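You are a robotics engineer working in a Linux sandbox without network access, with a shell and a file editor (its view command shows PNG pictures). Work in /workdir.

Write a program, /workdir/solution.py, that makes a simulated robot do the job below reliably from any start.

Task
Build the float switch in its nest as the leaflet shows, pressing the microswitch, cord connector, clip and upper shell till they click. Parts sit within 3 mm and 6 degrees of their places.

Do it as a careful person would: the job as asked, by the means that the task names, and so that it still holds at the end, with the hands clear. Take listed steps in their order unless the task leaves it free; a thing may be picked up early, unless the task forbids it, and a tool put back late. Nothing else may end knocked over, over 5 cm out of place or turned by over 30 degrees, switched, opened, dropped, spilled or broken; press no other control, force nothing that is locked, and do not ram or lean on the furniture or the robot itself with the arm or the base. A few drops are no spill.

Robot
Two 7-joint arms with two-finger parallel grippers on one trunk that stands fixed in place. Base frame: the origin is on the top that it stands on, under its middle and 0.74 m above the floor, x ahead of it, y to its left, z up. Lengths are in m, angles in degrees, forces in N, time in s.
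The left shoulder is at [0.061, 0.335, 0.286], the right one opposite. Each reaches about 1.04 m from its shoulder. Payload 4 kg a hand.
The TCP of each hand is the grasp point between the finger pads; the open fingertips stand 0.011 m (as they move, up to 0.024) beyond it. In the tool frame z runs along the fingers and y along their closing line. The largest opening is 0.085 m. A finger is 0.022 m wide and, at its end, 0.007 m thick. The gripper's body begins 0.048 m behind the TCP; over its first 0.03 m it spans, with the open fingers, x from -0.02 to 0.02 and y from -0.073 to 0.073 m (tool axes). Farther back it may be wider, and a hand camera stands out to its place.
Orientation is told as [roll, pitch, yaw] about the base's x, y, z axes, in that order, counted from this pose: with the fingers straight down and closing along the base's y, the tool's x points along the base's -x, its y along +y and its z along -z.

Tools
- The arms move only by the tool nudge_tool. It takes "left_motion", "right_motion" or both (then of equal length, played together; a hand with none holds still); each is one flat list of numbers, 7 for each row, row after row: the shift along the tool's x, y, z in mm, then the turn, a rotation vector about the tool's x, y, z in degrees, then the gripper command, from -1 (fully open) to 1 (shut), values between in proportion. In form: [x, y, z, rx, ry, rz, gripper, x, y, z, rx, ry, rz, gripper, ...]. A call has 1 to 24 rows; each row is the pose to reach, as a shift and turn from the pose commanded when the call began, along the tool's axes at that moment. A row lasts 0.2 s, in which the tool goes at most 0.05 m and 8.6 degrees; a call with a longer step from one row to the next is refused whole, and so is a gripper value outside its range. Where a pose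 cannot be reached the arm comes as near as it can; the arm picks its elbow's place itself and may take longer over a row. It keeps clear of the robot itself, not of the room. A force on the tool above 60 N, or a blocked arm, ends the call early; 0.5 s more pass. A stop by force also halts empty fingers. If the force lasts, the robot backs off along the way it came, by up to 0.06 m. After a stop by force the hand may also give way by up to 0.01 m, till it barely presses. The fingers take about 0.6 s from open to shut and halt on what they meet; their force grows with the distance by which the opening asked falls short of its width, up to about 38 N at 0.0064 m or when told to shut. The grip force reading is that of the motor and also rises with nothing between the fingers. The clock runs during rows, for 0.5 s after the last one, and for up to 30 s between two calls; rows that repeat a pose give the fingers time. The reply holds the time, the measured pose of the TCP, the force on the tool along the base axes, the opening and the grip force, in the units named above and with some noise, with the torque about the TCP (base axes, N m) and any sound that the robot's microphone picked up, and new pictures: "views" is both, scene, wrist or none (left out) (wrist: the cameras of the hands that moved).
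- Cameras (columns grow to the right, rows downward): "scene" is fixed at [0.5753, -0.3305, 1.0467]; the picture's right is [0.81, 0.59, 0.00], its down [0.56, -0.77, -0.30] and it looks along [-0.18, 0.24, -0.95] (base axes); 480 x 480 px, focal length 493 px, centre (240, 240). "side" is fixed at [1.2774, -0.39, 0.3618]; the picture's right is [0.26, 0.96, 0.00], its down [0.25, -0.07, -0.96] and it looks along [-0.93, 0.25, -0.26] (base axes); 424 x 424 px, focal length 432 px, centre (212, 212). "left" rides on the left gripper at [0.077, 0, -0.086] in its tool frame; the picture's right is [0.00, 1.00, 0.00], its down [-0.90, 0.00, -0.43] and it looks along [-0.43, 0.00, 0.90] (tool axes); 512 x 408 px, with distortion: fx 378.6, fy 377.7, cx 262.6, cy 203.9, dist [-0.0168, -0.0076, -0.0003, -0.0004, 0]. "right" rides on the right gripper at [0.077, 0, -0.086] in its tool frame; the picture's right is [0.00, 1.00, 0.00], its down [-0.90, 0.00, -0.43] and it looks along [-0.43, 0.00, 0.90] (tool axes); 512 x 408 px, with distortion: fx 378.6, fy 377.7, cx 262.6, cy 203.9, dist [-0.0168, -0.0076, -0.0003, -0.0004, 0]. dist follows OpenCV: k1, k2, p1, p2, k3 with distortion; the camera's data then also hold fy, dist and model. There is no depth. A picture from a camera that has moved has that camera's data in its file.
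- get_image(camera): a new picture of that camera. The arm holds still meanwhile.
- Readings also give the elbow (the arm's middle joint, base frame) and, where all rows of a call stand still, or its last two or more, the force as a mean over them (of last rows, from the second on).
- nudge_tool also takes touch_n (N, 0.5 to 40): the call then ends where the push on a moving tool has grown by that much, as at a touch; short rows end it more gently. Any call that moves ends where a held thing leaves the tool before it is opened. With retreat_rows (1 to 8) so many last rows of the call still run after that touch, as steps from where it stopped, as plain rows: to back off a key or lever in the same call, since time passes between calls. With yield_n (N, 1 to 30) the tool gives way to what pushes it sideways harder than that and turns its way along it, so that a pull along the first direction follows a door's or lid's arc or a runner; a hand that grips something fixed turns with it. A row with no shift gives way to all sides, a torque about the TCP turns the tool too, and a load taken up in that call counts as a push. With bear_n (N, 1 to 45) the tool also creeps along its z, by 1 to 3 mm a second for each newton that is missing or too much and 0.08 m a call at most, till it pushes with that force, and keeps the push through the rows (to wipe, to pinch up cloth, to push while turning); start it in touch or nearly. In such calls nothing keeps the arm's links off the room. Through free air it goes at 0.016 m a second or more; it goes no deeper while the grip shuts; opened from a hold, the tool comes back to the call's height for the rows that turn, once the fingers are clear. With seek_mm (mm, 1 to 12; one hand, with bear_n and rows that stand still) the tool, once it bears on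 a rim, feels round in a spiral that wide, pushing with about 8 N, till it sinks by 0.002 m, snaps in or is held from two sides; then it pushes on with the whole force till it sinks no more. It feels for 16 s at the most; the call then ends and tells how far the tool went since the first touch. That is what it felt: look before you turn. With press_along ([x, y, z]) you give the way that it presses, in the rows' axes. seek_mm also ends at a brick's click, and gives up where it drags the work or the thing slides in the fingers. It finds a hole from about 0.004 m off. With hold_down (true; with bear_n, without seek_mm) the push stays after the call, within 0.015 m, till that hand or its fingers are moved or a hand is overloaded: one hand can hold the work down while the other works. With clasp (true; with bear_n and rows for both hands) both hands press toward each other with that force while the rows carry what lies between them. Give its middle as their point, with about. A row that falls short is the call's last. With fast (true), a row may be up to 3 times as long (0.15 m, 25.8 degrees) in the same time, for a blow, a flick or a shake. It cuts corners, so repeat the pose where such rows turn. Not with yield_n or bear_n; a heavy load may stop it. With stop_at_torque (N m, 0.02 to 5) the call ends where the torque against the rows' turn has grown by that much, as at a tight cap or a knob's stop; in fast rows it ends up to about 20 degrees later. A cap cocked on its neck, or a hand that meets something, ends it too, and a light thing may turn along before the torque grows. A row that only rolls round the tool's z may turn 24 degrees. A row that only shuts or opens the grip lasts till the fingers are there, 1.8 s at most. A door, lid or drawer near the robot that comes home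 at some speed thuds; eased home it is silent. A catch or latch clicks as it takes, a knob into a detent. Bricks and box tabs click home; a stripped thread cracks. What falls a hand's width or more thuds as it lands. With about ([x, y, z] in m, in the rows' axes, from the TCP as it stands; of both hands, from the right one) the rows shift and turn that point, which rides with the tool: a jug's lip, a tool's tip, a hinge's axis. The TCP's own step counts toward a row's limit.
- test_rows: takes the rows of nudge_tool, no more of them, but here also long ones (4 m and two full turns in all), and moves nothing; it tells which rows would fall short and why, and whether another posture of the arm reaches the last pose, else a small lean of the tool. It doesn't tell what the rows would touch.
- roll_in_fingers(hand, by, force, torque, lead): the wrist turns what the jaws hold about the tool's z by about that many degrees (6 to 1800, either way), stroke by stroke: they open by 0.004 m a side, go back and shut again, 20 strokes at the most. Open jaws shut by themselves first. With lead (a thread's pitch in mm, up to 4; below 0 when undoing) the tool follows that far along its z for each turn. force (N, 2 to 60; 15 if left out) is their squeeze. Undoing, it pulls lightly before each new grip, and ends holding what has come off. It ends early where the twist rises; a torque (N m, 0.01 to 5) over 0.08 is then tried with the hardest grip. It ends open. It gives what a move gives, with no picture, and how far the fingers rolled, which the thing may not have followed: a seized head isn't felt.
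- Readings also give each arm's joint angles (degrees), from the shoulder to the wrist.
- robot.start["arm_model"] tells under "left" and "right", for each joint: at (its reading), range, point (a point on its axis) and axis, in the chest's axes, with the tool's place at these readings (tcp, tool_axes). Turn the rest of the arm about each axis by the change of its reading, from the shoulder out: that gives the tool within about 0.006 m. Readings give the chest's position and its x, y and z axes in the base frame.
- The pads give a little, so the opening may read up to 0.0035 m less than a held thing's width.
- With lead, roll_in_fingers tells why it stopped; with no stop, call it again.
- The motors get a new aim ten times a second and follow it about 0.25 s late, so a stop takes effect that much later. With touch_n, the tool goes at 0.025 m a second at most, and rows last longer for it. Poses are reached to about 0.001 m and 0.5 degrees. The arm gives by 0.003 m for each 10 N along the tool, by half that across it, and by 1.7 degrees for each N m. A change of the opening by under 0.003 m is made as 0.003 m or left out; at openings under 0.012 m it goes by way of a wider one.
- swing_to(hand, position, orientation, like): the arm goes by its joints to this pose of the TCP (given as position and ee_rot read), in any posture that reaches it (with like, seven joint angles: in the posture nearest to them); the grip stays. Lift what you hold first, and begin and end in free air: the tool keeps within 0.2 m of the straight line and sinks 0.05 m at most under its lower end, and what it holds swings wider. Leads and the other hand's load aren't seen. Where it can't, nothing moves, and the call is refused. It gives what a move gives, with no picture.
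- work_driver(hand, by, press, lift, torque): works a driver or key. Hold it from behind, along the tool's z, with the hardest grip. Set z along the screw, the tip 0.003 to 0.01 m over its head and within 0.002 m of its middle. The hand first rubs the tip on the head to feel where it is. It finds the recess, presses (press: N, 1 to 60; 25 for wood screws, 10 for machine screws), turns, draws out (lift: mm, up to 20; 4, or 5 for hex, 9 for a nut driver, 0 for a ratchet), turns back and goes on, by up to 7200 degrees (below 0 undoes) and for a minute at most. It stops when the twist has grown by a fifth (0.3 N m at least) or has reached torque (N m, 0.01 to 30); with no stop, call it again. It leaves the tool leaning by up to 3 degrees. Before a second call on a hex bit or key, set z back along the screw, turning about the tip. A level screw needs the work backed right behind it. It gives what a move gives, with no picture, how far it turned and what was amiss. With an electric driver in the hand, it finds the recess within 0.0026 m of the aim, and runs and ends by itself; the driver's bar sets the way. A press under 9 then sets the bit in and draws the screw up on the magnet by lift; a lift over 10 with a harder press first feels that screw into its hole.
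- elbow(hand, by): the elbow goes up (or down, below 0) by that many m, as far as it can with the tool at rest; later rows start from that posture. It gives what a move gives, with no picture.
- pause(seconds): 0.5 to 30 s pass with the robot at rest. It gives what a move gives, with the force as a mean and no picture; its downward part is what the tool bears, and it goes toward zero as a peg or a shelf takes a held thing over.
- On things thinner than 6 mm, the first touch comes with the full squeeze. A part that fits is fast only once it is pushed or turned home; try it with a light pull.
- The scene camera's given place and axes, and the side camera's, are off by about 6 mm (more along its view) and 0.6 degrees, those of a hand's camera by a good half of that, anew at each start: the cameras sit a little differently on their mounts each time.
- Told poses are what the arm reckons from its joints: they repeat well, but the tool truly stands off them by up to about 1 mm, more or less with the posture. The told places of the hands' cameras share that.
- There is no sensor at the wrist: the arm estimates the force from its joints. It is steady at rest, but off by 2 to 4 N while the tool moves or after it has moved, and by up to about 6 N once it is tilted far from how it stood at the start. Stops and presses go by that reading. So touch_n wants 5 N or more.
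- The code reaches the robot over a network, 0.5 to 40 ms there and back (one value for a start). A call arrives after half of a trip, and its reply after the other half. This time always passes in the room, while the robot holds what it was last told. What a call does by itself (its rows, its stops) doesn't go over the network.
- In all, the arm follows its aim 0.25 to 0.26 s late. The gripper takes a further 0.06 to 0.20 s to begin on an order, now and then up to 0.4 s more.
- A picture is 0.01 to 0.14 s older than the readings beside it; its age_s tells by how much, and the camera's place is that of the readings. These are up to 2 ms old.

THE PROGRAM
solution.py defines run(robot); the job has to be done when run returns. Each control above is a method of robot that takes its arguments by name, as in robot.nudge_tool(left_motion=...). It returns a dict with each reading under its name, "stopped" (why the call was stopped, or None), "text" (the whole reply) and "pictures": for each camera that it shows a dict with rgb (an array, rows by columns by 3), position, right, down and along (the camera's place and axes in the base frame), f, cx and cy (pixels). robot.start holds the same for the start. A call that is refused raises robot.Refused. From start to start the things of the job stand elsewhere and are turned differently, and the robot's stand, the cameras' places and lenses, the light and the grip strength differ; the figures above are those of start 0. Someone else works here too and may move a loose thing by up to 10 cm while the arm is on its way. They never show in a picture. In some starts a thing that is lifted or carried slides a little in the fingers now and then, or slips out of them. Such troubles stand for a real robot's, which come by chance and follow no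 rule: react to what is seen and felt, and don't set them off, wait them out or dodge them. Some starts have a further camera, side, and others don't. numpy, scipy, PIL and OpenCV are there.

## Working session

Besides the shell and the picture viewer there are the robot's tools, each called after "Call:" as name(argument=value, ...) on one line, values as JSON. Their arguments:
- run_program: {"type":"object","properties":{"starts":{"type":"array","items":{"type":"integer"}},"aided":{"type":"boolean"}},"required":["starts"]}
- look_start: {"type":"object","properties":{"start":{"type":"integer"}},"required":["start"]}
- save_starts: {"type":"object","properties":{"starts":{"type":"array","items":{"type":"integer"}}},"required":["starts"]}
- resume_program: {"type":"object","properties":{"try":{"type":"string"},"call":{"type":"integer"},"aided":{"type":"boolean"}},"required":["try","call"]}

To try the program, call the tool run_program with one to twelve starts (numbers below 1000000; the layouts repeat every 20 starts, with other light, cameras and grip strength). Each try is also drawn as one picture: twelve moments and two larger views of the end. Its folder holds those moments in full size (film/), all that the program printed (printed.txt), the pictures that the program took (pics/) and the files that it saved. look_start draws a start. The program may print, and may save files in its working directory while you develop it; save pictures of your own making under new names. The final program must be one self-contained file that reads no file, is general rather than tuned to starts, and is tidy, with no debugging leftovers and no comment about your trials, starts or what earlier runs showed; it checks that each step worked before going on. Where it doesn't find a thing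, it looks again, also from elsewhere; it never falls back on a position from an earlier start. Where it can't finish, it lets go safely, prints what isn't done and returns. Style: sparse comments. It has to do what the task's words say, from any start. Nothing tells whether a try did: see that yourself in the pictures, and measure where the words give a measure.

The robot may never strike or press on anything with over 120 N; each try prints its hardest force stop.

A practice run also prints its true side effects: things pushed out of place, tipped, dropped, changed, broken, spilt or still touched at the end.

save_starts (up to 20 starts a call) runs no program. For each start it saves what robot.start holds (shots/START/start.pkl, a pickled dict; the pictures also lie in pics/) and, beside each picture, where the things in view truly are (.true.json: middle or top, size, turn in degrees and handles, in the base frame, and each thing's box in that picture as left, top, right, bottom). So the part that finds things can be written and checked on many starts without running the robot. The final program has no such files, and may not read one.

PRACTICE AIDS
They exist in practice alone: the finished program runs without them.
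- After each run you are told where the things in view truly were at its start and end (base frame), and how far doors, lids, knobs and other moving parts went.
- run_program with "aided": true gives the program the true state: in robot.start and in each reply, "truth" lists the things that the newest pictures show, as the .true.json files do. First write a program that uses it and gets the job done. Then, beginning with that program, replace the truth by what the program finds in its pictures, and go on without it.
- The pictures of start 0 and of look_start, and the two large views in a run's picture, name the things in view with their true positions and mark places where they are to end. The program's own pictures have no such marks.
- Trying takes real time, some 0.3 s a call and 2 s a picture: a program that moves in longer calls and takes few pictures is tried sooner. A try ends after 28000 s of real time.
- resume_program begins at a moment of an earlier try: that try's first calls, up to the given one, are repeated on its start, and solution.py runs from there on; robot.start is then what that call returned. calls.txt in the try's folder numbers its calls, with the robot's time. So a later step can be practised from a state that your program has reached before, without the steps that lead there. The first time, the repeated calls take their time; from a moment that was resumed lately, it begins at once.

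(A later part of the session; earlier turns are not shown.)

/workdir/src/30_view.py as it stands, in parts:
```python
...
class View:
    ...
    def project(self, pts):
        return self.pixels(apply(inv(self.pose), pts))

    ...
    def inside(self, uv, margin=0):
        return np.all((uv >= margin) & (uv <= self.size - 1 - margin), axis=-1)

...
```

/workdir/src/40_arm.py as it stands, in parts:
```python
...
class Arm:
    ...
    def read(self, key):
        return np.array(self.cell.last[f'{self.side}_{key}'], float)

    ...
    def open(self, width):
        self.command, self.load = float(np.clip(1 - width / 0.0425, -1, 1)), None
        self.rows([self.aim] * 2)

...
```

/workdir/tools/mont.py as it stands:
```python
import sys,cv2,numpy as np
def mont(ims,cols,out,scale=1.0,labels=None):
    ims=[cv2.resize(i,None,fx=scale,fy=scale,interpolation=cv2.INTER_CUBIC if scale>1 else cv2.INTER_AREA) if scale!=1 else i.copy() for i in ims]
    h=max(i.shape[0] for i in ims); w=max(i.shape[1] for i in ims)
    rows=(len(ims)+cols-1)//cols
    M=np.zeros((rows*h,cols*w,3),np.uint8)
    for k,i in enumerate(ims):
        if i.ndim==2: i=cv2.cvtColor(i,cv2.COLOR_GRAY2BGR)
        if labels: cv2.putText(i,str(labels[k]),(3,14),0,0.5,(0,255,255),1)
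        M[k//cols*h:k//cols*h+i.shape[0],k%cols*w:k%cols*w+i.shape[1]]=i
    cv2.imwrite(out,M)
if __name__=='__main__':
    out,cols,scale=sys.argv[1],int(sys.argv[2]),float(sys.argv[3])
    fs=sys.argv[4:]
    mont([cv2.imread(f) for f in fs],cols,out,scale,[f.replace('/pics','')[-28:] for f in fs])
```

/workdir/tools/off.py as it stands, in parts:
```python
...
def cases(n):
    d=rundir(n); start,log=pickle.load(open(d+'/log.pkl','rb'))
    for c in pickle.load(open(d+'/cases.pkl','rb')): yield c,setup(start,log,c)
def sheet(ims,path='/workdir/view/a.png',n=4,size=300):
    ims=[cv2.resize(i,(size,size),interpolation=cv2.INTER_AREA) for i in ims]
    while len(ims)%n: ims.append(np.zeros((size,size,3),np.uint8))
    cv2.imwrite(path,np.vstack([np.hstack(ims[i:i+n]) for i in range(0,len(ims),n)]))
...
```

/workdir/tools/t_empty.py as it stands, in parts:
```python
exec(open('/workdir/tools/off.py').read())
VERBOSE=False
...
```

```bash
cd /workdir; for d in runs/042*; do echo "## $d"; grep -E "^(TEST|askew|astray [a-z ]* score|grasp|TROUBLE|built|=====|down|set down)" $d/notes.txt | grep -v "TEST DROP of" | cut -c1-190 | awk '/TEST DROP/{p=1} p' ; done > /tmp/o.txt; wc /tmp/o.txt; grep -n "##" /tmp/o.txt; sed -n 1,150p /tmp/o.txt
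```

```text
  433  5929 31794 /tmp/o.txt
1:## runs/042_start108
106:## runs/042_start63
255:## runs/042_start69
352:## runs/042_start85
## runs/042_start108
TEST DROP lower shell (-2.8 1.2 12.2 | 0.0 -3.9 3.6)
===== lower shell 68.4 40
built lower shell (-1.5 -0.1 1.9 | 0.3 1.2 -0.2) 0.589 TRUE c(-0.3 -0.3 9.9) yaw 0 tilt 0 z [0.008, 0.025]
built lower shell (-0.1 0.2 -0.0 | -0.7 0.7 -0.5) 0.646 TRUE c(-0.3 -0.2 9.7) yaw 0 tilt 0 z [0.008, 0.025]
===== microswitch 76.1 45
grasp (0, 0) True left width 0.028 lie None
TEST DROP microswitch (-3.5 -2.2 28.0 | 0.0 0.3 1.6)
===== microswitch 108.6 62
astray microswitch score 0.341 share 0.079 [ 276.2 -103.8   13.4] yaw -170.439 lean 90.0 TRUE c(277.0 -44.0 21.0) yaw 134.0 tilt 90 z [0.012, 0.031]
astray microswitch score 2.514 share 0.255 [316.9   5.9  13.3] yaw 179.479 lean 89.998 TRUE c(277.0 -44.0 21.0) yaw 134.0 tilt 90 z [0.012, 0.031]
astray microswitch score 0.851 share 0.071 [414.3  26.1   6.2] yaw 177.104 lean 179.053 TRUE c(277.0 -44.0 21.0) yaw 134.0 tilt 90 z [0.012, 0.031]
astray microswitch score 3.476 share 0.259 [409.9  22.1  22.4] yaw -99.626 lean 84.473 TRUE c(277.0 -44.0 21.0) yaw 134.0 tilt 90 z [0.012, 0.031]
astray microswitch score 2.4 share 0.227 [ 441.7 -104.9   13.9] yaw -145.42 lean 89.998 TRUE c(277.0 -44.0 21.0) yaw 134.0 tilt 90 z [0.012, 0.031]
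astray microswitch score 2.446 share 0.219 [266.2 -44.   23. ] yaw 23.77 lean 56.007 TRUE c(277.0 -44.0 21.0) yaw 134.0 tilt 90 z [0.012, 0.031]
astray microswitch score 3.562 share 0.25 [414.5   8.2   8.3] yaw -108.735 lean 76.795 TRUE c(277.0 -44.0 21.0) yaw 134.0 tilt 90 z [0.012, 0.031]
astray microswitch score 1.012 share 0.079 [425.   44.2   3.3] yaw -102.127 lean 176.8 TRUE c(277.0 -44.0 21.0) yaw 134.0 tilt 90 z [0.012, 0.031]
astray microswitch score 2.455 share 0.237 [447.6 -89.7  13.9] yaw 96.209 lean 90.002 TRUE c(277.0 -44.0 21.0) yaw 134.0 tilt 90 z [0.012, 0.031]
astray microswitch score 2.275 share 0.218 [ 435.4 -103.8   13.9] yaw -45.683 lean 89.993 TRUE c(277.0 -44.0 21.0) yaw 134.0 tilt 90 z [0.012, 0.031]
astray microswitch score 4.165 share 0.332 [379.1   3.1  11.6] yaw 0.838 lean 89.996 TRUE c(277.0 -44.0 21.0) yaw 134.0 tilt 90 z [0.012, 0.031]
astray microswitch score 0 share 0 TRUE c(277.0 -44.0 21.0) yaw 134.0 tilt 90 z [0.012, 0.031]
astray microswitch score 2.545 share 0.317 [387.7   0.4  11.6] yaw 49.908 lean 90.0 TRUE c(277.0 -44.0 21.0) yaw 134.0 tilt 90 z [0.012, 0.031]
TROUBLE Trouble('the microswitch is nowhere to be seen') 493.8 157
===== microswitch 493.8 157
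astray microswitch score 0 share 0 TRUE c(277.0 -44.0 21.0) yaw 134.0 tilt 90 z [0.012, 0.031]
astray microswitch score 3.718 share 0.291 [313.3   5.7  13.3] yaw -1.081 lean 89.981 TRUE c(277.0 -44.0 21.0) yaw 134.0 tilt 90 z [0.012, 0.031]
astray microswitch score 6.237 share 0.357 [277.3 -44.9  23. ] yaw 69.673 lean 96.181 TRUE c(277.0 -44.0 21.0) yaw 134.0 tilt 90 z [0.012, 0.031]
astray microswitch score 3.158 share 0.251 [417.6  16.2  23.6] yaw 140.952 lean 134.777 TRUE c(277.0 -44.0 21.0) yaw 134.0 tilt 90 z [0.012, 0.031]
astray microswitch score 0 share 0 TRUE c(277.0 -44.0 21.0) yaw 134.0 tilt 90 z [0.012, 0.031]
astray microswitch score 6.836 share 0.426 [277.4 -44.8  23.5] yaw 18.444 lean 90.409 TRUE c(277.0 -44.0 21.0) yaw 134.0 tilt 90 z [0.012, 0.031]
grasp (0, 0) False left width 0.028 lie 89.591
set down at (321.7 -150.6 10.4 | 57.4 -89.2 122.5)
built lower shell (0.2 -0.0 0.6 | -0.4 -0.4 -0.3) 0.735 TRUE c(-0.5 0.8 8.7) yaw 0 tilt 0 z [0.008, 0.025]
===== microswitch 748.1 225
astray microswitch score 12.621 share 0.774 [ 327.  -157.2   11.4] yaw -10.534 lean 89.983 TRUE c(327.0 -157.0 9.0) yaw 179.0 tilt 90 z [0.0, 0.019]
grasp (42, 0) False left width 0.028 lie 0.0
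set down at (303.6 -174.6 0.0 | 0.0 0.0 180.0)
===== microswitch 800.8 245
astray microswitch score 13.863 share 0.752 [ 302.3 -174.7    5.5] yaw -179.593 lean 0.128 TRUE c(304.0 -174.0 5.0) yaw -179.0 tilt 0 z [0.0, 0.011]
grasp (0, 0) True left width 0.028 lie None
down (0.2 -0.5 0.5 | 0.2 -0.1 0.1) [0.  0.9 2.2] proud 0.537
built microswitch (-0.3 -0.4 1.7 | 0.1 -0.5 0.2) 0.684 TRUE c(20.8 -0.2 17.1) yaw 0 tilt 0 z [0.019, 0.03]
===== cord connector 865.6 281
grasp (0, 0) True right width 0.016 lie None
TEST DROP cord connector (0.3 -0.6 20.3 | 0.0 0.1 -1.0)
===== cord connector 893.6 298
built cord connector (0.1 0.6 0.8 | -0.1 -0.4 1.5) 0.497 TRUE c(56.9 -0.5 15.1) yaw 2 tilt 0 z [0.015, 0.031]
built cord connector (-0.0 0.5 0.3 | 0.6 0.7 2.5) 0.692 TRUE c(57.5 -0.2 15.5) yaw 2 tilt 0 z [0.015, 0.031]
===== cord connector 901.2 303
built cord connector (0.1 0.5 0.4 | 0.7 0.3 2.3) 0.684 TRUE c(57.6 -0.2 15.4) yaw 2 tilt 0 z [0.015, 0.031]
===== ball cage 916.9 314
grasp (0, 0) True right width 0.027 lie None
TEST DROP ball cage (-0.7 0.4 23.8 | -0.0 -0.7 -0.9)
===== ball cage 937.5 330
built ball cage (0.3 -0.2 1.0 | 0.1 0.6 0.3) 0.579 TRUE c(-17.0 -0.5 12.9) yaw 0 tilt 0 z [0.012, 0.028]
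built ball cage (0.1 0.1 0.8 | -1.1 -0.1 0.2) 0.57 TRUE c(-17.2 -0.4 12.7) yaw 0 tilt 0 z [0.012, 0.028]
===== striker 945.0 335
grasp (0, 0) True left width 0.018 lie None
TEST DROP striker (0.7 0.1 21.4 | -0.0 0.0 0.8)
===== striker 977.4 352
built striker (-0.9 -0.2 0.1 | -0.3 -0.5 -0.4) 0.756 TRUE c(3.3 0.6 16.8) yaw -0 tilt 0 z [0.015, 0.035]
built striker (0.1 0.3 0.5 | 0.7 -0.6 -0.1) 0.381 TRUE c(3.2 0.6 17.2) yaw 0 tilt 0 z [0.015, 0.035]
askew (-2.5 0.1 3.3 | -0.3 -1.2 -0.6) 0.805
astray striker score 7.236 share 0.521 [304.2 -50.8  27.7] yaw -0.281 lean 1.526 TRUE c(306.0 -50.0 25.0) yaw 0.0 tilt 0 z [0.015, 0.035]
===== steel ball 994.1 360
grasp (0, 0) True right width 0.019 lie None
TEST DROP steel ball (-1.7 0.8 40.7 | 0.0 -1.0 2.7)
===== steel ball 1022.7 377
built steel ball (-0.4 0.8 0.1 | -0.3 -0.2 0.0) 0.343 TRUE c(-23.5 -1.6 17.7) yaw -109 tilt 13 z [0.013, 0.036]
built steel ball (-0.3 0.0 0.0 | 0.1 -0.2 0.0) 0.339 TRUE c(-23.3 -1.4 17.7) yaw -109 tilt 13 z [0.013, 0.036]
===== clip 1030.3 382
grasp (0, 0) True right width 0.033 lie None
TEST DROP clip (1.2 2.4 16.3 | 0.0 1.4 0.7)
===== clip 1052.7 398
built clip (-0.1 0.5 0.4 | 0.3 1.5 -1.3) 0.253 TRUE c(-16.3 1.4 31.6) yaw 1 tilt 8 z [0.028, 0.05]
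askew (0.4 4.3 4.0 | 9.4 -2.5 0.5) 0.413
astray clip score 0.804 share 0.106 [235.    1.6  34.2] yaw -81.378 lean 82.492 TRUE c(286.0 -48.0 39.0) yaw 1.0 tilt 8 z [0.028, 0.05]
built clip (-0.3 0.1 0.7 | -0.7 1.7 -0.1) 0.321 TRUE c(-16.4 1.3 30.8) yaw 1 tilt 8 z [0.028, 0.05]
askew (2.1 2.3 6.3 | 0.4 -8.4 0.3) 0.571
astray clip score 10.287 share 0.369 [285.8 -47.4  38. ] yaw 1.011 lean 7.896 TRUE c(286.0 -48.0 39.0) yaw 1.0 tilt 8 z [0.028, 0.05]
grasp (0, 0) False right width 0.033 lie 0.0
set down at (254.8 65.4 0.0 | 0.0 0.0 0.0)
built steel ball (-0.1 0.2 -0.0 | -0.0 -0.2 0.0) 0.342 TRUE c(-23.5 -1.2 17.8) yaw -109 tilt 13 z [0.013, 0.036]
===== clip 1169.0 446
astray clip score 14.58 share 0.59 [254.6  65.4   7.6] yaw -179.867 lean 0.013 TRUE c(256.0 65.0 8.0) yaw 0.0 tilt 0 z [0.0, 0.016]
grasp (0, 0) True left width 0.033 lie None
down (-0.0 -0.4 0.8 | 0.0 0.1 0.0) [-0.8 -0.7  2.6] proud 0.862
built clip (0.8 -0.3 1.2 | -0.2 -0.5 -0.1) 0.737 TRUE c(-16.6 -0.1 25.0) yaw 0 tilt 0 z [0.025, 0.041]
===== upper shell 1232.2 482
grasp (0, 0) True right width 0.057 lie None
TEST DROP upper shell (-0.5 0.3 43.5 | 0.0 -0.7 -0.8)
===== upper shell 1262.3 499
built upper shell (0.7 1.0 -1.9 | 0.2 -0.6 0.2) 0.516 TRUE c(-10.8 -0.3 28.4) yaw 1 tilt 8 z [0.014, 0.059]
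built upper shell (0.0 0.2 0.2 | -0.1 0.4 0.5) 0.183 TRUE c(-11.1 -0.3 28.5) yaw 1 tilt 8 z [0.014, 0.059]
askew (-4.0 -3.2 1.1 | -13.9 -7.3 1.0) 0.761
astray upper shell score 7.409 share 0.372 [295.  -49.5  31.8] yaw 0.577 lean 16.364 TRUE c(291.0 -50.0 36.0) yaw 1.0 tilt 8 z [0.014, 0.059]
grasp (8, 0) False right width 0.057 lie 0.0
set down at (182.8 65.8 0.0 | 0.0 0.0 89.9)
===== upper shell 1332.2 520
astray upper shell score 19.786 share 0.922 [187.4  62.6  13.7] yaw 92.996 lean 0.019 TRUE c(188.0 62.0 14.0) yaw 93.0 tilt 0 z [0.0, 0.029]
grasp (0, 0) True left width 0.057 lie None
down (0.5 0.1 4.2 | 0.1 -0.6 0.3) [-1.1  0.8  0.6] proud 4.733
down (0.3 0.3 5.4 | 0.2 -4.1 0.6) [ 0.  -0.5  2. ] proud 8.87
down (0.1 0.0 1.9 | 0.0 -0.0 0.2) [-0.1  0.2  4.5] proud 1.958
built upper shell (0.8 -0.0 1.4 | -0.2 -0.6 0.2) 0.925 TRUE c(0.1 0.5 25.8) yaw -0 tilt 0 z [0.019, 0.048]
## runs/042_start63
TEST DROP lower shell (-2.2 -1.6 12.0 | -0.0 3.6 7.7)
===== lower shell 57.2 40
built lower shell (-0.7 -0.1 0.9 | 0.4 0.2 0.4) 0.319 TRUE c(-6.2 -3.3 11.6) yaw 5 tilt 4 z [0.007, 0.032]
askew (-4.9 -1.6 3.4 | -9.4 0.3 0.7) 0.388
astray lower shell score 25.985 share 0.694 [500.1 -50.4  18.4] yaw 5.142 lean 4.161 TRUE c(498.0 -52.0 19.0) yaw 5.0 tilt 4 z [0.007, 0.032]
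grasp (0, 0) False left width 0.052 lie 0.0
set down at (403.1 74.0 0.0 | 0.0 0.0 -0.0)
===== lower shell 108.9 59
astray lower shell score 29.032 share 0.738 [403.1  73.6   8.3] yaw -0.081 lean 0.032 TRUE c(403.0 74.0 9.0) yaw 0.0 tilt 0 z [0.0, 0.017]
grasp (0, 0) True right width 0.052 lie None
down (-0.1 0.0 0.1 | 0.0 0.0 -0.2) [-0.4 -1.5  7.2] proud 0.116
built lower shell (-0.1 -0.1 0.5 | -0.2 0.3 -0.2) 0.783 TRUE c(-1.3 -1.2 9.7) yaw 0 tilt 0 z [0.008, 0.025]
===== microswitch 155.1 85
grasp (0, 0) True left width 0.028 lie None
TROUBLE Trouble('the microswitch is not as it was seen') 170.9 94
===== microswitch 170.9 94
grasp (0, 0) True right width 0.028 lie None
TEST DROP microswitch (3.0 -0.7 28.0 | 0.0 0.4 -2.7)
===== microswitch 199.1 112
astray microswitch score 0 share 0 TRUE c(509.0 -49.0 22.0) yaw 81.0 tilt 19 z [0.012, 0.032]
astray microswitch score 7.104 share 0.486 [507.7 -42.9  31.1] yaw -16.366 lean 104.498 TRUE c(509.0 -49.0 22.0) yaw 81.0 tilt 19 z [0.012, 0.032]
grasp (36, 0) False left width 0.023 lie 0.0
TROUBLE Trouble('the microswitch is not as it was seen') 299.9 150
===== microswitch 299.9 150
astray microswitch score 0.21 share 0.104 [461.1 -43.1  59.9] yaw -153.422 lean 95.556 TRUE c(509.0 -49.0 22.0) yaw 81.0 tilt 19 z [0.012, 0.032]
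astray microswitch score 11.17 share 0.618 [509.9 -46.3  20.9] yaw 81.056 lean 159.838 TRUE c(509.0 -49.0 22.0) yaw 81.0 tilt 19 z [0.012, 0.032]
grasp (0, 0) False right width 0.028 lie 0.0
set down at (473.8 -142.0 0.0 | 0.0 0.0 -0.0)
built lower shell (0.6 -0.5 0.7 | -0.3 -0.5 -0.0) 0.772 TRUE c(-2.5 -2.4 10.4) yaw -0 tilt 0 z [0.008, 0.025]
===== microswitch 419.8 198
astray microswitch score 14.662 share 0.844 [ 475.1 -142.1    4.3] yaw 1.147 lean 0.126 TRUE c(471.0 -143.0 5.0) yaw 1.0 tilt 0 z [0.0, 0.011]
grasp (0, 0) True left width 0.028 lie None
down (0.0 0.2 0.9 | -0.1 0.1 0.2) [1.1 0.1 2.2] proud 0.896
built microswitch (0.1 0.1 0.7 | -0.1 -0.2 0.2) 0.713 TRUE c(22.2 0.2 17.2) yaw 0 tilt 0 z [0.019, 0.03]
===== cord connector 482.3 236
grasp (0, 0) True left width 0.016 lie None
TEST DROP cord connector (0.8 -2.1 20.3 | 0.0 1.5 -1.7)
===== cord connector 504.9 252
astray cord connector score 9.117 share 0.564 [ 563.9 -125.5    7.3] yaw 1.335 lean 179.996 TRUE c(563.0 -125.0 8.0) yaw 1.0 tilt 180 z [0.0, 0.016]
grasp (0, 0) True right width 0.016 lie None
down (0.1 -0.1 0.1 | 0.2 0.0 0.2) [-0.5 -0.9  2.8] proud 0.125
built cord connector (0.6 -0.0 0.3 | 0.3 0.6 0.2) 0.806 TRUE c(55.2 -1.1 14.7) yaw -0 tilt 180 z [0.014, 0.03]
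built cord connector (0.3 0.4 0.1 | -0.0 0.3 1.1) 0.482 TRUE c(56.5 -0.3 15.2) yaw 1 tilt 180 z [0.014, 0.03]
TROUBLE no click cord connector
```

```bash
cd /workdir; sed -n 150,433p /tmp/o.txt | cut -c1-170 | grep -v "^=====" | awk '/TEST DROP|^##/{n=0} {n++; if(n<16) print}'
```

```text
TROUBLE no click cord connector
grasp (0, 0) False right width 0.016 lie 180.0
set down at (643.4 -46.0 16.0 | 180.0 0.0 180.0)
built cord connector (0.2 -0.3 -0.1 | 0.3 0.2 -1.1) 0.15 TRUE c(137.5 1.9 0.2) yaw -180 tilt 180 z [0.0, 0.016]
askew (-1.9 -1.2 2.9 | -11.2 -8.0 0.8) 0.315
astray cord connector score 10.953 share 0.655 [643.4 -45.8   7.5] yaw 178.879 lean 0.002 TRUE c(642.0 -47.0 8.0) yaw 180.0 tilt 180 z [0.0, 0.016]
grasp (48, 0) False left width 0.029 lie 90.001
set down at (689.9 -14.0 7.9 | 90.0 0.0 -0.0)
built cord connector (-0.2 -0.0 -0.1 | -0.0 0.3 -0.2) 0.316 TRUE c(187.8 28.0 -0.2) yaw 0 tilt 90 z [0.0, 0.016]
askew (1.3 2.8 3.6 | -11.1 11.4 -0.4) 0.414
astray cord connector score 8.31 share 0.557 [691.4 -22.2   7.7] yaw -0.387 lean 90.002 TRUE c(691.0 -22.0 8.0) yaw 0.0 tilt 90 z [0.0, 0.016]
grasp (48, 0) False right width 0.029 lie 0.0
set down at (667.4 -46.0 0.0 | -0.0 0.0 179.9)
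astray cord connector score 7.509 share 0.505 [666.8 -43.8   7.6] yaw -176.282 lean 90.0 TRUE c(665.0 -46.0 8.0) yaw -180.0 tilt 0 z [0.0, 0.016]
grasp (48, 0) False right width 0.029 lie 0.0
TEST DROP ball cage (-0.2 0.2 38.8 | -0.0 -0.2 1.5)
built ball cage (0.6 0.5 0.8 | -0.1 -0.2 0.2) 0.752 TRUE c(-18.1 -0.1 12.4) yaw 1 tilt 0 z [0.012, 0.028]
built ball cage (0.3 -0.1 1.0 | 0.3 -0.3 0.2) 0.657 TRUE c(-18.0 0.3 12.0) yaw 1 tilt 0 z [0.012, 0.028]
grasp (0, 0) True left width 0.018 lie None
TEST DROP striker (-2.5 2.6 21.4 | -0.0 1.9 -7.7)
astray striker score 6.02 share 0.409 [482.4 -50.7  28.4] yaw -86.0 lean 69.755 TRUE c(483.0 -51.0 29.0) yaw -87.0 tilt 111 z [0.015, 0.043]
grasp (0, 0) False left width 0.025 lie 69.755
set down at (498.5 -151.3 10.2 | -53.9 -54.0 -30.6)
built ball cage (-0.3 0.6 0.6 | 0.3 0.2 -0.1) 0.742 TRUE c(-19.0 0.0 12.4) yaw 0 tilt 0 z [0.012, 0.028]
astray striker score 12.171 share 0.772 [ 490.1 -138.1    7.5] yaw -105.872 lean 90.005 TRUE c(490.0 -138.0 8.0) yaw 3.0 tilt 90 z [0.0, 0.016]
grasp (48, 0) False left width 0.018 lie 0.0
set down at (450.9 -142.0 -0.2 | 0.0 0.0 179.9)
astray striker score 11.263 share 0.788 [ 450.8 -142.8    9.7] yaw -179.616 lean 179.994 TRUE c(450.0 -143.0 10.0) yaw 180.0 tilt 180 z [0.0, 0.02]
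grasp (0, 0) True left width 0.018 lie None
down (0.6 -0.2 -0.4 | 0.0 -0.2 -0.0) [-0.9  1.7  3.5] proud -0.33
built striker (0.5 -0.0 0.6 | -0.1 -0.6 0.1) 0.743 TRUE c(4.0 0.4 16.8) yaw 0 tilt 180 z [0.015, 0.035]
grasp (0, 0) True left width 0.019 lie None
TEST DROP steel ball (3.7 -3.3 25.7 | 0.0 0.7 7.8)
built steel ball (0.3 0.1 0.2 | 0.0 0.5 0.0) 0.42 TRUE c(-19.6 1.2 18.0) yaw -71 tilt 10 z [0.013, 0.036]
built steel ball (0.7 0.1 -0.1 | -0.6 -0.2 -0.1) 0.536 TRUE c(-20.1 1.3 17.0) yaw -71 tilt 10 z [0.013, 0.036]
grasp (0, 0) True left width 0.033 lie None
TEST DROP clip (-0.1 1.0 31.3 | 0.0 0.0 -6.5)
built clip (-0.3 0.1 0.2 | -0.4 -0.2 -0.8) 0.255 TRUE c(-15.7 2.4 30.4) yaw -7 tilt 8 z [0.028, 0.05]
askew (5.7 -1.2 4.6 | -5.4 -10.3 -8.2) 0.581
astray clip score 10.779 share 0.39 [487.4 -48.1  38.5] yaw -7.101 lean 8.302 TRUE c(487.0 -48.0 39.0) yaw -7.0 tilt 8 z [0.028, 0.05]
grasp (0, 0) False left width 0.033 lie 0.0
set down at (474.6 74.0 0.0 | 0.0 0.0 -0.1)
built steel ball (0.3 0.1 0.0 | 0.1 0.8 0.0) 0.434 TRUE c(-19.9 1.0 17.1) yaw -71 tilt 11 z [0.013, 0.036]
astray clip score 18.985 share 0.741 [475.6  74.    7.9] yaw -0.509 lean 0.007 TRUE c(476.0 74.0 8.0) yaw 0.0 tilt 0 z [0.0, 0.016]
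grasp (0, 0) True left width 0.033 lie None
down (0.3 -0.7 0.7 | 0.0 -0.1 0.2) [-0.7 -0.5  0.6] proud 0.699
built clip (0.2 0.1 1.6 | -0.0 -0.7 -0.3) 0.714 TRUE c(-18.6 1.0 25.6) yaw 0 tilt 0 z [0.025, 0.041]
grasp (0, 0) True left width 0.057 lie None
TEST DROP upper shell (-2.5 1.2 28.5 | -0.0 -3.5 4.1)
built upper shell (0.3 -0.0 -0.3 | -0.5 -0.4 0.4) 0.251 TRUE c(-5.2 -0.2 29.8) yaw 6 tilt 8 z [0.015, 0.061]
askew (-0.5 2.8 5.0 | 13.4 -8.1 6.8) 0.743
astray upper shell score 9.333 share 0.444 [497.7 -51.1  39.4] yaw 6.312 lean 7.732 TRUE c(497.0 -51.0 38.0) yaw 6.0 tilt 8 z [0.015, 0.061]
grasp (0, 0) False left width 0.057 lie 0.0
set down at (427.0 98.0 0.0 | 0.0 0.0 -0.1)
astray upper shell score 19.8 share 0.925 [428.6  98.7  14.7] yaw 3.922 lean 0.018 TRUE c(428.0 99.0 14.0) yaw 4.0 tilt 0 z [0.0, 0.029]
grasp (0, 0) True left width 0.057 lie None
down (-0.0 -0.4 1.8 | -0.1 -0.3 0.1) [ 1.7 -1.5  2.5] proud 2.079
built upper shell (0.3 -0.4 1.7 | -0.1 -0.8 0.5) 0.916 TRUE c(-0.9 -0.6 26.1) yaw 1 tilt 0 z [0.019, 0.048]
## runs/042_start69
TEST DROP lower shell (1.3 3.3 12.5 | 0.0 2.1 -5.3)
built lower shell (0.4 0.2 -0.4 | 1.7 -0.5 0.2) 0.391 TRUE c(-1.1 1.3 12.2) yaw -3 tilt 6 z [0.007, 0.031]
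askew (-1.0 2.6 2.4 | 5.9 1.0 -2.8) 0.774
astray lower shell score 27.417 share 0.689 [501.6 -47.5  18. ] yaw -3.119 lean 6.829 TRUE c(502.0 -48.0 19.0) yaw -3.0 tilt 6 z [0.007, 0.031]
grasp (0, 0) False right width 0.052 lie 0.0
set down at (398.5 -173.2 0.0 | 0.0 0.0 -0.0)
astray lower shell score 31.557 share 0.789 [ 397.9 -173.6    7.7] yaw -0.016 lean 0.052 TRUE c(398.0 -174.0 9.0) yaw 0.0 tilt 0 z [0.0, 0.017]
grasp (0, 0) True right width 0.052 lie None
down (0.2 0.1 0.3 | -0.1 -0.1 0.2) [-0.5 -0.8  3.3] proud 0.447
built lower shell (-0.3 -0.1 0.6 | -0.3 0.4 0.3) 0.779 TRUE c(0.1 -0.6 10.2) yaw 0 tilt 0 z [0.008, 0.025]
grasp (0, 0) True right width 0.028 lie None
TEST DROP microswitch (2.3 -3.9 13.0 | -0.0 -0.3 5.8)
astray microswitch score 0 share 0 TRUE c(502.0 -53.0 21.0) yaw -142.0 tilt 167 z [0.012, 0.029]
astray microswitch score 7.775 share 0.457 [499.9 -54.1  18.2] yaw -142.449 lean 5.925 TRUE c(502.0 -53.0 21.0) yaw -142.0 tilt 167 z [0.012, 0.029]
grasp (18, 0) False right width 0.022 lie 113.836
set down at (494.8 -153.9 16.9 | 113.8 -0.2 -179.7)
built lower shell (-0.4 -0.4 0.7 | -0.5 0.4 -0.0) 0.781 TRUE c(-1.1 -0.6 10.2) yaw 0 tilt 0 z [0.008, 0.025]
astray microswitch score 8.045 share 0.451 [ 494.9 -141.4    4.6] yaw 171.293 lean 5.207 TRUE c(497.0 -142.0 5.0) yaw 173.0 tilt 180 z [0.0, 0.011]
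grasp (42, 0) False right width 0.022 lie 100.267
set down at (512.9 -149.9 15.5 | 100.3 0.2 88.7)
astray microswitch score 0 share 0 TRUE c(516.0 -150.0 14.0) yaw 91.0 tilt 90 z [0.0, 0.028]
astray microswitch score 10.717 share 0.684 [ 516.5 -147.1   13.6] yaw 90.378 lean 89.989 TRUE c(516.0 -150.0 14.0) yaw 91.0 tilt 90 z [0.0, 0.028]
grasp (36, 0) False right width 0.022 lie 0.0
set down at (542.8 -149.2 0.0 | -0.0 0.0 179.9)
astray microswitch score 14.029 share 0.763 [ 541.6 -149.7    4.2] yaw 176.563 lean 179.879 TRUE c(544.0 -151.0 5.0) yaw 177.0 tilt 0 z [0.0, 0.011]
grasp (0, 0) True right width 0.028 lie None
TEST DROP cord connector (-0.6 0.3 20.3 | -0.0 0.5 0.8)
built cord connector (-0.0 0.1 0.9 | -0.1 -0.6 0.9) 0.785 TRUE c(56.9 -0.3 15.5) yaw 1 tilt 0 z [0.015, 0.031]
built cord connector (0.0 0.0 1.0 | 0.1 -0.1 1.0) 0.802 TRUE c(56.8 -0.4 15.8) yaw 1 tilt 0 z [0.015, 0.031]
built cord connector (0.1 0.0 1.1 | 0.2 -0.2 1.1) 0.774 TRUE c(56.9 -0.6 15.8) yaw 1 tilt 0 z [0.015, 0.031]
grasp (0, 0) True right width 0.027 lie None
TEST DROP ball cage (0.0 0.6 23.8 | -0.0 0.5 -0.3)
built ball cage (-0.5 0.3 0.8 | 0.2 -0.4 -0.9) 0.742 TRUE c(-18.8 -0.6 13.3) yaw -1 tilt 0 z [0.012, 0.028]
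built ball cage (-0.1 0.2 0.2 | -0.8 -0.2 -0.8) 0.707 TRUE c(-18.8 -0.3 13.0) yaw -1 tilt 0 z [0.012, 0.028]
grasp (0, 0) True right width 0.018 lie None
TEST DROP striker (-1.3 -3.6 36.4 | -0.0 -0.3 3.5)
built striker (0.3 -0.3 0.2 | 0.2 0.3 0.2) 0.408 TRUE c(-12.1 2.5 19.7) yaw 92 tilt 90 z [0.015, 0.039]
askew (8.3 0.1 3.6 | 0.7 -20.3 0.3) 0.426
astray striker score 3.349 share 0.308 [528.8 -45.1  34.1] yaw -23.501 lean 86.822 TRUE c(491.0 -47.0 27.0) yaw 92.0 tilt 90 z [0.015, 0.039]
built striker (0.4 0.4 0.0 | -0.0 0.3 0.1) 0.216 TRUE c(-12.0 3.5 19.1) yaw 92 tilt 90 z [0.015, 0.039]
askew (-4.7 -2.5 4.0 | -9.5 19.2 8.9) 0.46
astray striker score 3.682 share 0.336 [631.1 -95.6   6.3] yaw 150.63 lean 90.001 TRUE c(491.0 -47.0 27.0) yaw 92.0 tilt 90 z [0.015, 0.039]
built striker (0.2 0.3 0.1 | -0.1 0.2 0.0) 0.226 TRUE c(-12.4 3.1 19.1) yaw 92 tilt 90 z [0.015, 0.039]
askew (8.3 -1.4 3.3 | -9.6 -10.6 -0.8) 0.474
astray striker score 3.45 share 0.313 [632.4 -96.    7.6] yaw -138.014 lean 89.998 TRUE c(491.0 -47.0 27.0) yaw 92.0 tilt 90 z [0.015, 0.039]
TROUBLE Trouble('the striker is nowhere to be seen') 756.4 374
built striker (0.1 0.1 0.1 | 0.0 0.2 -0.2) 0.238 TRUE c(-12.7 3.0 19.5) yaw 92 tilt 90 z [0.015, 0.039]
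askew (8.3 0.1 3.7 | -9.5 -21.5 0.4) 0.419
astray striker score 1.183 share 0.179 [634.9 -94.6   7.5] yaw -112.196 lean 90.001 TRUE c(491.0 -47.0 27.0) yaw 92.0 tilt 90 z [0.015, 0.039]
built striker (0.1 0.5 -0.4 | -0.0 -0.0 -0.0) 0.338 TRUE c(-11.8 2.6 20.2) yaw 92 tilt 90 z [0.015, 0.039]
## runs/042_start85
TEST DROP lower shell (3.9 3.0 26.5 | 0.0 3.5 -7.8)
built lower shell (-0.0 0.1 -0.1 | 0.6 0.4 0.2) 0.254 TRUE c(-6.1 7.4 12.7) yaw -3 tilt 10 z [0.006, 0.036]
askew (-5.8 7.0 3.6 | 8.7 2.6 -2.7) 0.754
astray lower shell score 26.821 share 0.661 [ 283.8 -277.1   21.1] yaw -48.027 lean 9.423 TRUE c(285.0 -276.0 21.0) yaw -48.0 tilt 10 z [0.006, 0.036]
grasp (0, 0) False left width 0.052 lie 0.0
set down at (446.3 -228.3 0.0 | 0.0 0.0 -45.2)
astray lower shell score 30.083 share 0.734 [ 447.2 -228.7    8.1] yaw -44.51 lean 0.016 TRUE c(448.0 -228.0 9.0) yaw -44.0 tilt 0 z [0.0, 0.017]
grasp (0, 0) True left width 0.052 lie None
down (-0.4 -0.3 -0.0 | -0.2 -0.0 0.1) [-1.6  0.3  4. ] proud 0.081
built lower shell (-0.6 -0.2 0.4 | -0.6 0.5 0.3) 0.778 TRUE c(-1.3 1.0 9.0) yaw 0 tilt 0 z [0.008, 0.025]
grasp (0, 0) True left width 0.028 lie None
TEST DROP microswitch (1.6 -1.8 28.0 | 0.0 3.9 -2.4)
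astray microswitch score 0 share 0 TRUE c(296.0 -286.0 25.0) yaw 135.0 tilt 102 z [0.011, 0.04]
astray microswitch score 8.994 share 0.513 [ 295.4 -285.3   27.2] yaw 115.329 lean 113.501 TRUE c(296.0 -286.0 25.0) yaw 135.0 tilt 102 z [0.011, 0.04]
grasp (12, 0) False right width 0.032 lie 90.0
set down at (394.2 -224.6 12.4 | 90.0 -68.1 44.8)
built lower shell (0.2 0.1 0.2 | -0.1 -0.2 -0.7) 0.779 TRUE c(0.3 0.4 9.7) yaw -1 tilt 0 z [0.008, 0.025]
astray microswitch score 12.447 share 0.715 [ 399.8 -231.2   10.8] yaw -52.138 lean 90.008 TRUE c(400.0 -232.0 9.0) yaw -49.0 tilt 90 z [0.0, 0.019]
grasp (42, 0) False right width 0.028 lie 0.0
set down at (421.4 -251.4 0.0 | 0.0 0.0 -45.0)
astray microswitch score 13.572 share 0.781 [ 421.3 -251.8    4.8] yaw -44.96 lean 0.133 TRUE c(420.0 -252.0 5.0) yaw -45.0 tilt 0 z [0.0, 0.011]
grasp (0, 0) True left width 0.028 lie None
down (0.4 0.5 0.6 | -0.0 -0.1 -0.1) [-0.7  0.6  2.4] proud 0.631
built microswitch (0.1 0.2 0.9 | -0.1 1.1 0.1) 0.723 TRUE c(22.6 1.2 17.0) yaw 0 tilt 0 z [0.019, 0.03]
grasp (0, 0) True right width 0.016 lie None
TEST DROP cord connector (0.3 0.4 20.3 | -0.0 -0.7 0.4)
built cord connector (0.2 0.0 0.9 | 0.2 -0.2 -0.2) 0.795 TRUE c(57.5 -1.1 15.7) yaw -1 tilt 0 z [0.015, 0.031]
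built cord connector (0.4 0.2 1.2 | 0.2 -0.1 0.4) 0.736 TRUE c(57.4 -1.0 15.8) yaw -1 tilt 0 z [0.015, 0.031]
built cord connector (0.4 0.1 1.1 | -0.1 -0.0 0.6) 0.736 TRUE c(57.2 -1.1 16.0) yaw -1 tilt 0 z [0.015, 0.031]
grasp (0, 0) False right width 0.027 lie 0.0
set down at (422.0 -228.0 0.0 | 0.0 0.0 -45.0)
astray ball cage score 20.514 share 0.726 [ 422.4 -227.9    6.9] yaw -44.779 lean 0.014 TRUE c(422.0 -229.0 8.0) yaw -45.0 tilt 0 z [0.0, 0.016]
grasp (0, 0) True left width 0.027 lie None
TEST DROP ball cage (-2.9 -2.8 23.8 | 0.0 2.4 0.4)
built ball cage (0.3 0.1 1.0 | -0.2 -0.3 -1.4) 0.715 TRUE c(-18.4 0.9 12.1) yaw -1 tilt 0 z [0.012, 0.028]
built ball cage (-0.2 0.1 0.0 | -0.8 -0.0 -1.3) 0.704 TRUE c(-18.4 0.9 12.0) yaw -1 tilt 0 z [0.012, 0.028]
grasp (8, 0) False left width 0.018 lie 0.0
set down at (171.3 -220.9 -0.2 | 0.0 0.0 -45.2)
astray striker score 10.57 share 0.73 [ 171.5 -221.5    9.7] yaw -45.435 lean 0.004 TRUE c(172.0 -221.0 10.0) yaw -45.0 tilt 0 z [0.0, 0.02]
grasp (0, 0) True left width 0.018 lie None
TEST DROP striker (-3.3 3.6 21.4 | 0.0 -3.5 6.8)
built striker (0.5 0.7 -0.2 | -0.5 0.3 -0.1) 0.385 TRUE c(-17.2 1.0 14.7) yaw 6 tilt 90 z [0.015, 0.031]
askew (7.5 0.9 3.0 | -0.6 -10.3 0.7) 0.425
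astray striker score 1.635 share 0.15 [ 271.8 -274.7   26.5] yaw -127.546 lean 114.401 TRUE c(273.0 -273.0 23.0) yaw -39.0 tilt 90 z [0.015, 0.031]
astray striker score 2.798 share 0.241 [ 273.4 -270.5   23.6] yaw 38.441 lean 60.27 TRUE c(273.0 -273.0 23.0) yaw -39.0 tilt 90 z [0.015, 0.031]
astray striker score 2.476 share 0.19 [ 270.2 -273.    30.7] yaw 146.313 lean 100.988 TRUE c(273.0 -273.0 23.0) yaw -39.0 tilt 90 z [0.015, 0.031]
TROUBLE Trouble('the striker is nowhere to be seen') 728.7 380
astray striker score 4.487 share 0.379 [ 347.7 -402.8    6.3] yaw 127.166 lean 89.999 TRUE c(273.0 -273.0 23.0) yaw -39.0 tilt 90 z [0.015, 0.031]
grasp (18, 0) False right width 0.019 lie 12.0
TROUBLE Trouble('the striker is not as it was seen') 765.9 387
astray striker score 0 share 0 TRUE c(273.0 -273.0 23.0) yaw -39.0 tilt 90 z [0.015, 0.031]
astray striker score 2.54 share 0.225 [ 274.4 -271.2   23.8] yaw 48.086 lean 75.314 TRUE c(273.0 -273.0 23.0) yaw -39.0 tilt 90 z [0.015, 0.031]
astray striker score 2.182 share 0.204 [ 271.  -272.    19.3] yaw 66.458 lean 75.924 TRUE c(273.0 -273.0 23.0) yaw -39.0 tilt 90 z [0.015, 0.031]
TROUBLE Trouble('the striker is nowhere to be seen') 902.7 446
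astray striker score 3.839 share 0.324 [ 374.2 -306.3    9.1] yaw -135.047 lean 163.188 TRUE c(273.0 -273.0 23.0) yaw -39.0 tilt 90 z [0.015, 0.031]
```

```bash
cd /workdir; cat > /tmp/v.py <<'EOF'
exec(open('/workdir/tools/off.py').read())
ims=[]
for run,name in (('042_start69','striker'),('042_start85','striker'),('042_start108','microswitch')):
    n=0
    for k,(c,(b,cell,part,v1,v2)) in enumerate(cases(run)):
        if part.name!=name: continue
        p=np.array([c['truth']['centre']])
        for v in (v1,v2):
            uv=v.project(p)[0]
            if v.inside(uv,50) and n<5:
                u,w=uv.astype(int); im=v.rgb[w-50:w+50,u-50:u+50,::-1].astype(np.uint8).copy(); im=cv2.resize(im,(300,300),interpolation=cv2.INTER_CUBIC)
                cv2.putText(im,'%s:%d'%(run[4:],k),(3,14),0,0.5,(0,255,255),1); ims.append(im); n+=1
sheet(ims,n=5)
EOF
python3 /tmp/v.py
```

```text
(no output)
```

View /workdir/view/a.png

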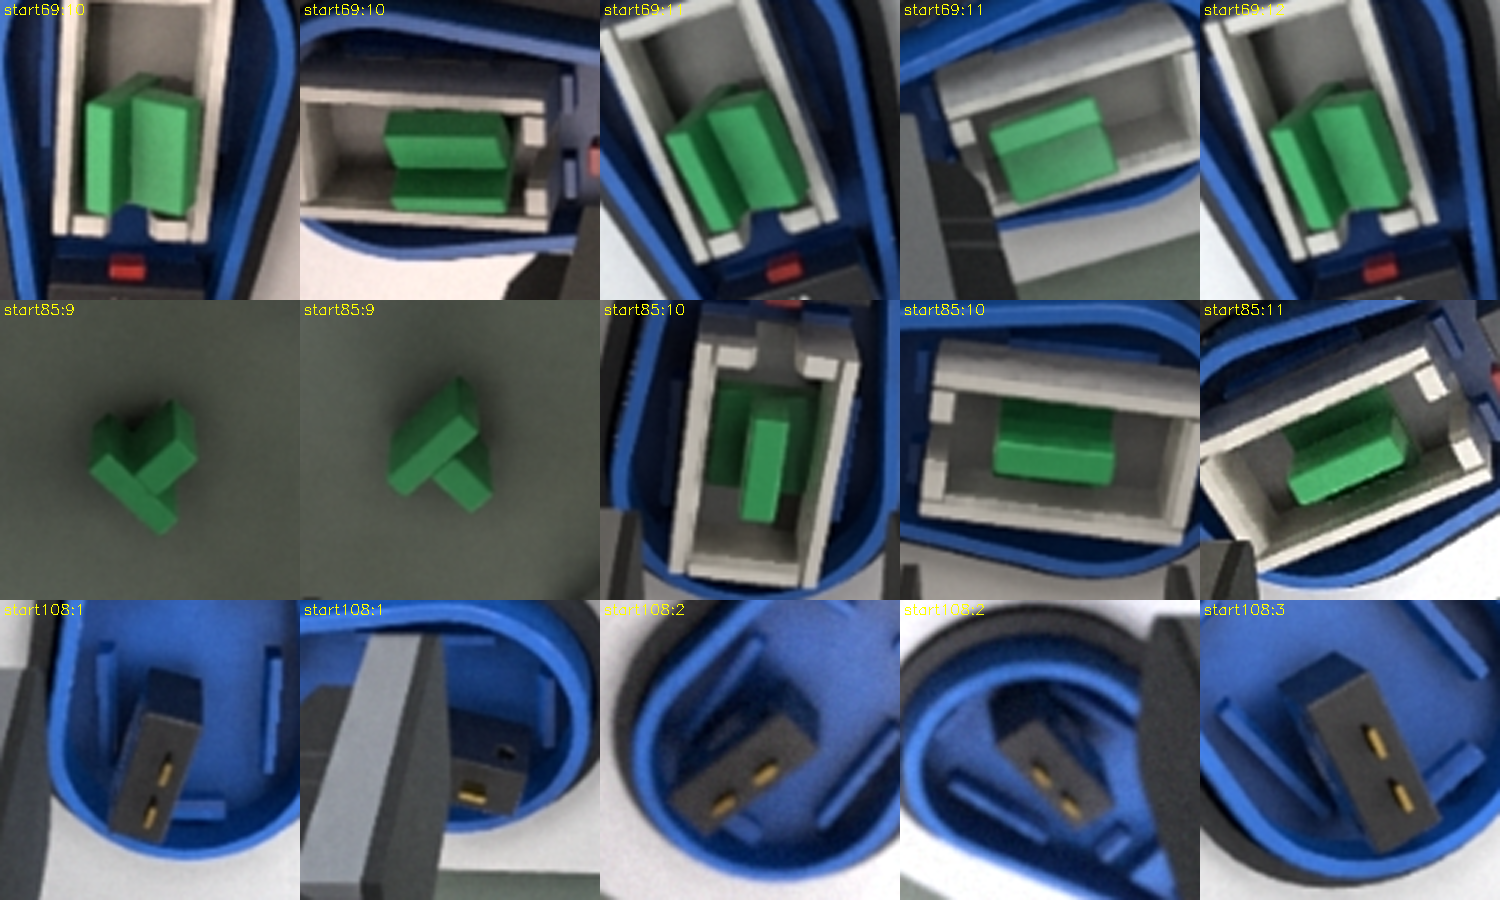

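```bash
cd /workdir; export OMP_NUM_THREADS=1 OPENBLAS_NUM_THREADS=1; python3 tools/cases.py 042_start108:1,2,3,6,12,14,16,18 042_start63:2,3,4 042_start69:2,3 042_start85:2,3 v 2>&1 | grep -v "built\|nest moved" | awk '/^042/{print; n=0; next} /judge/{ if ($3>5) print; next} {print}' | cut -c1-160
```

```text
042_start108:1 microswitch visible z21 None 18s
        guesses microswitch [3.93 3.73 3.72 3.71 3.69 3.69 3.64 3.63]
        astray microswitch score 0.6 share 0.1 [ 276.9 -105.2   13.4] yaw -164.98 lean 90.0 
042_start108:2 microswitch visible z21 None 18s
        guesses microswitch [3.54 3.47 3.42 3.32 3.25 3.23 3.14 3.13]
        astray microswitch score 0 share 0 
042_start108:3 microswitch visible z21 None 17s
        guesses microswitch [4.01 3.95 3.9  3.87 3.79 3.78 3.77 3.76]
        astray microswitch score 0.86 share 0.07 [424.7  44.    3.5] yaw -102.17 lean 177.64 
042_start108:6 microswitch visible z21 None 18s
        guesses microswitch [3.56 3.56 3.49 3.49 3.48 3.46 3.44 3.43]
        astray microswitch score 1.95 share 0.17 [268.8 -45.8  22.3] yaw 28.0 lean 58.7 
042_start108:12 microswitch visible z21 None 17s
        guesses microswitch [3.62 3.62 3.54 3.5  3.5  3.48 3.47 3.44]
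        astray microswitch score 0 share 0 
042_start108:14 microswitch visible z21 None 18s
        guesses microswitch [3.87 3.75 3.73 3.64 3.61 3.58 3.56 3.55]
        astray microswitch score 0 share 0 
042_start108:16 microswitch visible z21 OK  err [ 0.1 -1.1  2.2] lean 96/90 yaw 71/134 17s
        guesses microswitch [4.94 4.74 4.29 4.15 4.03 3.91 3.78 3.47]
           judge score 8.9 share 0.52 colour 0.29 0.9 [275.5 -43.9  24.4] yaw -17.01 lean 89.29
           judge score 8.93 share 0.53 colour 16.53 0.9 [276.8 -42.4  24.3] yaw -85.91 lean 73.72
           judge score 8.32 share 0.49 colour 22.73 0.9 [278.4 -43.2  23.8] yaw -121.39 lean 76.87
           judge score 10.09 share 0.58 colour 1.72 0.9 [277.1 -45.1  23.2] yaw 70.93 lean 95.52
           judge score 5.14 share 0.37 colour 0.67 0.9 [275.6 -44.5  29.3] yaw -4.29 lean 94.58
           judge score 7.82 share 0.46 colour 4.48 0.9 [279.9 -45.1  24.2] yaw 166.88 lean 89.52
           judge score 5.24 share 0.39 colour 23.17 0.9 [413.3  21.4  19.4] yaw 167.36 lean 22.59
           judge score 5.28 share 0.4 colour 23.03 0.9 [414.4  20.4  20.5] yaw -13.01 lean 22.6
        astray microswitch score 6.36 share 0.36 [277.1 -45.1  23.2] yaw 70.93 lean 95.52 
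        print [ 0.   0.   0.  -0.1]
042_start108:18 microswitch visible z21 None 17s
        guesses microswitch [3.96 3.8  3.67 3.66 3.58 3.53 3.51 3.49]
        astray microswitch score 2.21 share 0.16 [ 445.2 -103.3   13.9] yaw -122.69 lean 90.0 
042_start63:2 microswitch visible z22 None 19s
        guesses microswitch [3.64 3.64 3.58 3.56 3.41 3.41 3.4  3.39]
        astray microswitch score 0.38 share 0.08 [497.7 -84.7  30.2] yaw -84.85 lean 117.9 
042_start63:3 microswitch visible z22 OK  err [2.1 4.2 2.7] lean 148/19 yaw 87/81 20s
        guesses microswitch [4.41 4.33 4.24 4.02 4.01 3.99 3.96 3.94]
           judge score 6.0 share 0.41 colour 2.34 0.9 [509.7 -46.1  27.9] yaw 75.98 lean 43.9
           judge score 7.19 share 0.45 colour 0.75 0.9 [510.5 -47.   21.5] yaw 75.79 lean 15.88
           judge score 8.23 share 0.5 colour 1.04 0.9 [511.1 -44.8  24.7] yaw 86.71 lean 31.58
           judge score 6.56 share 0.46 colour 1.02 0.9 [509.  -46.9  25.4] yaw 74.33 lean 65.55
           judge score 6.96 share 0.48 colour 3.79 0.9 [508.5 -44.4  26.8] yaw 152.57 lean 75.87
        astray microswitch score 7.41 share 0.45 [511.1 -44.8  24.7] yaw 86.71 lean 31.58 
        print [ 0.06 -0.18  0.    0.  ]
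042_start63:4 microswitch visible z22 None 19s
        guesses microswitch [3.89 3.78 3.74 3.73 3.68 3.65 3.64 3.64]
        astray microswitch score 0 share 0 
042_start69:2 microswitch visible z21 None 19s
        guesses microswitch [3.77 3.75 3.65 3.63 3.6  3.6  3.6  3.59]
        astray microswitch score 2.19 share 0.23 [496.7 -81.9  22.7] yaw -133.92 lean 106.18 
042_start69:3 microswitch visible z21 OK  err [-2.  -0.7 -2.7] lean 171/167 yaw -142/-142 18s
        guesses microswitch [3.98 3.95 3.95 3.91 3.91 3.9  3.86 3.83]
           judge score 5.68 share 0.39 colour 5.27 0.9 [499.  -55.2  18.6] yaw -144.4 lean 17.71
           judge score 9.83 share 0.58 colour 2.48 0.9 [500.  -53.7  18.3] yaw -142.38 lean 8.59
        astray microswitch score 8.85 share 0.52 [500.  -53.7  18.3] yaw -142.38 lean 8.59 
        print [-0.11 -0.13  0.    0.  ]
042_start85:2 microswitch visible z25 None 18s
        guesses microswitch [3.67 3.48 3.47 3.44 3.4  3.38 3.33 3.32]
        astray microswitch score 0.71 share 0.13 [ 304.4 -241.    16.2] yaw 2.42 lean 178.34 
042_start85:3 microswitch visible z25 OK  err [-0.3  1.3  2. ] lean 109/102 yaw 124/135 13s
        guesses microswitch [4.8  4.38 4.27 4.12 4.07 4.02 4.02 4.01]
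           judge score 9.34 share 0.54 colour 0.5 0.9 [ 296.1 -282.4   26.8] yaw 172.01 lean 91.97
           judge score 10.15 share 0.58 colour 6.66 0.9 [ 295.7 -284.7   27. ] yaw 123.61 lean 109.26
           judge score 5.79 share 0.39 colour 0.68 0.9 [ 294.8 -282.4   24.2] yaw -147.16 lean 94.63
           judge score 7.47 share 0.47 colour 1.44 0.9 [ 295.  -283.5   25.2] yaw 112.57 lean 101.71
           judge score 6.77 share 0.42 colour 1.97 0.9 [ 296.8 -282.9   28.7] yaw 149.33 lean 100.33
        astray microswitch score 9.13 share 0.52 [ 295.7 -284.7   27. ] yaw 123.61 lean 109.26 
        print [ 0.    0.   -0.32  0.  ]
```

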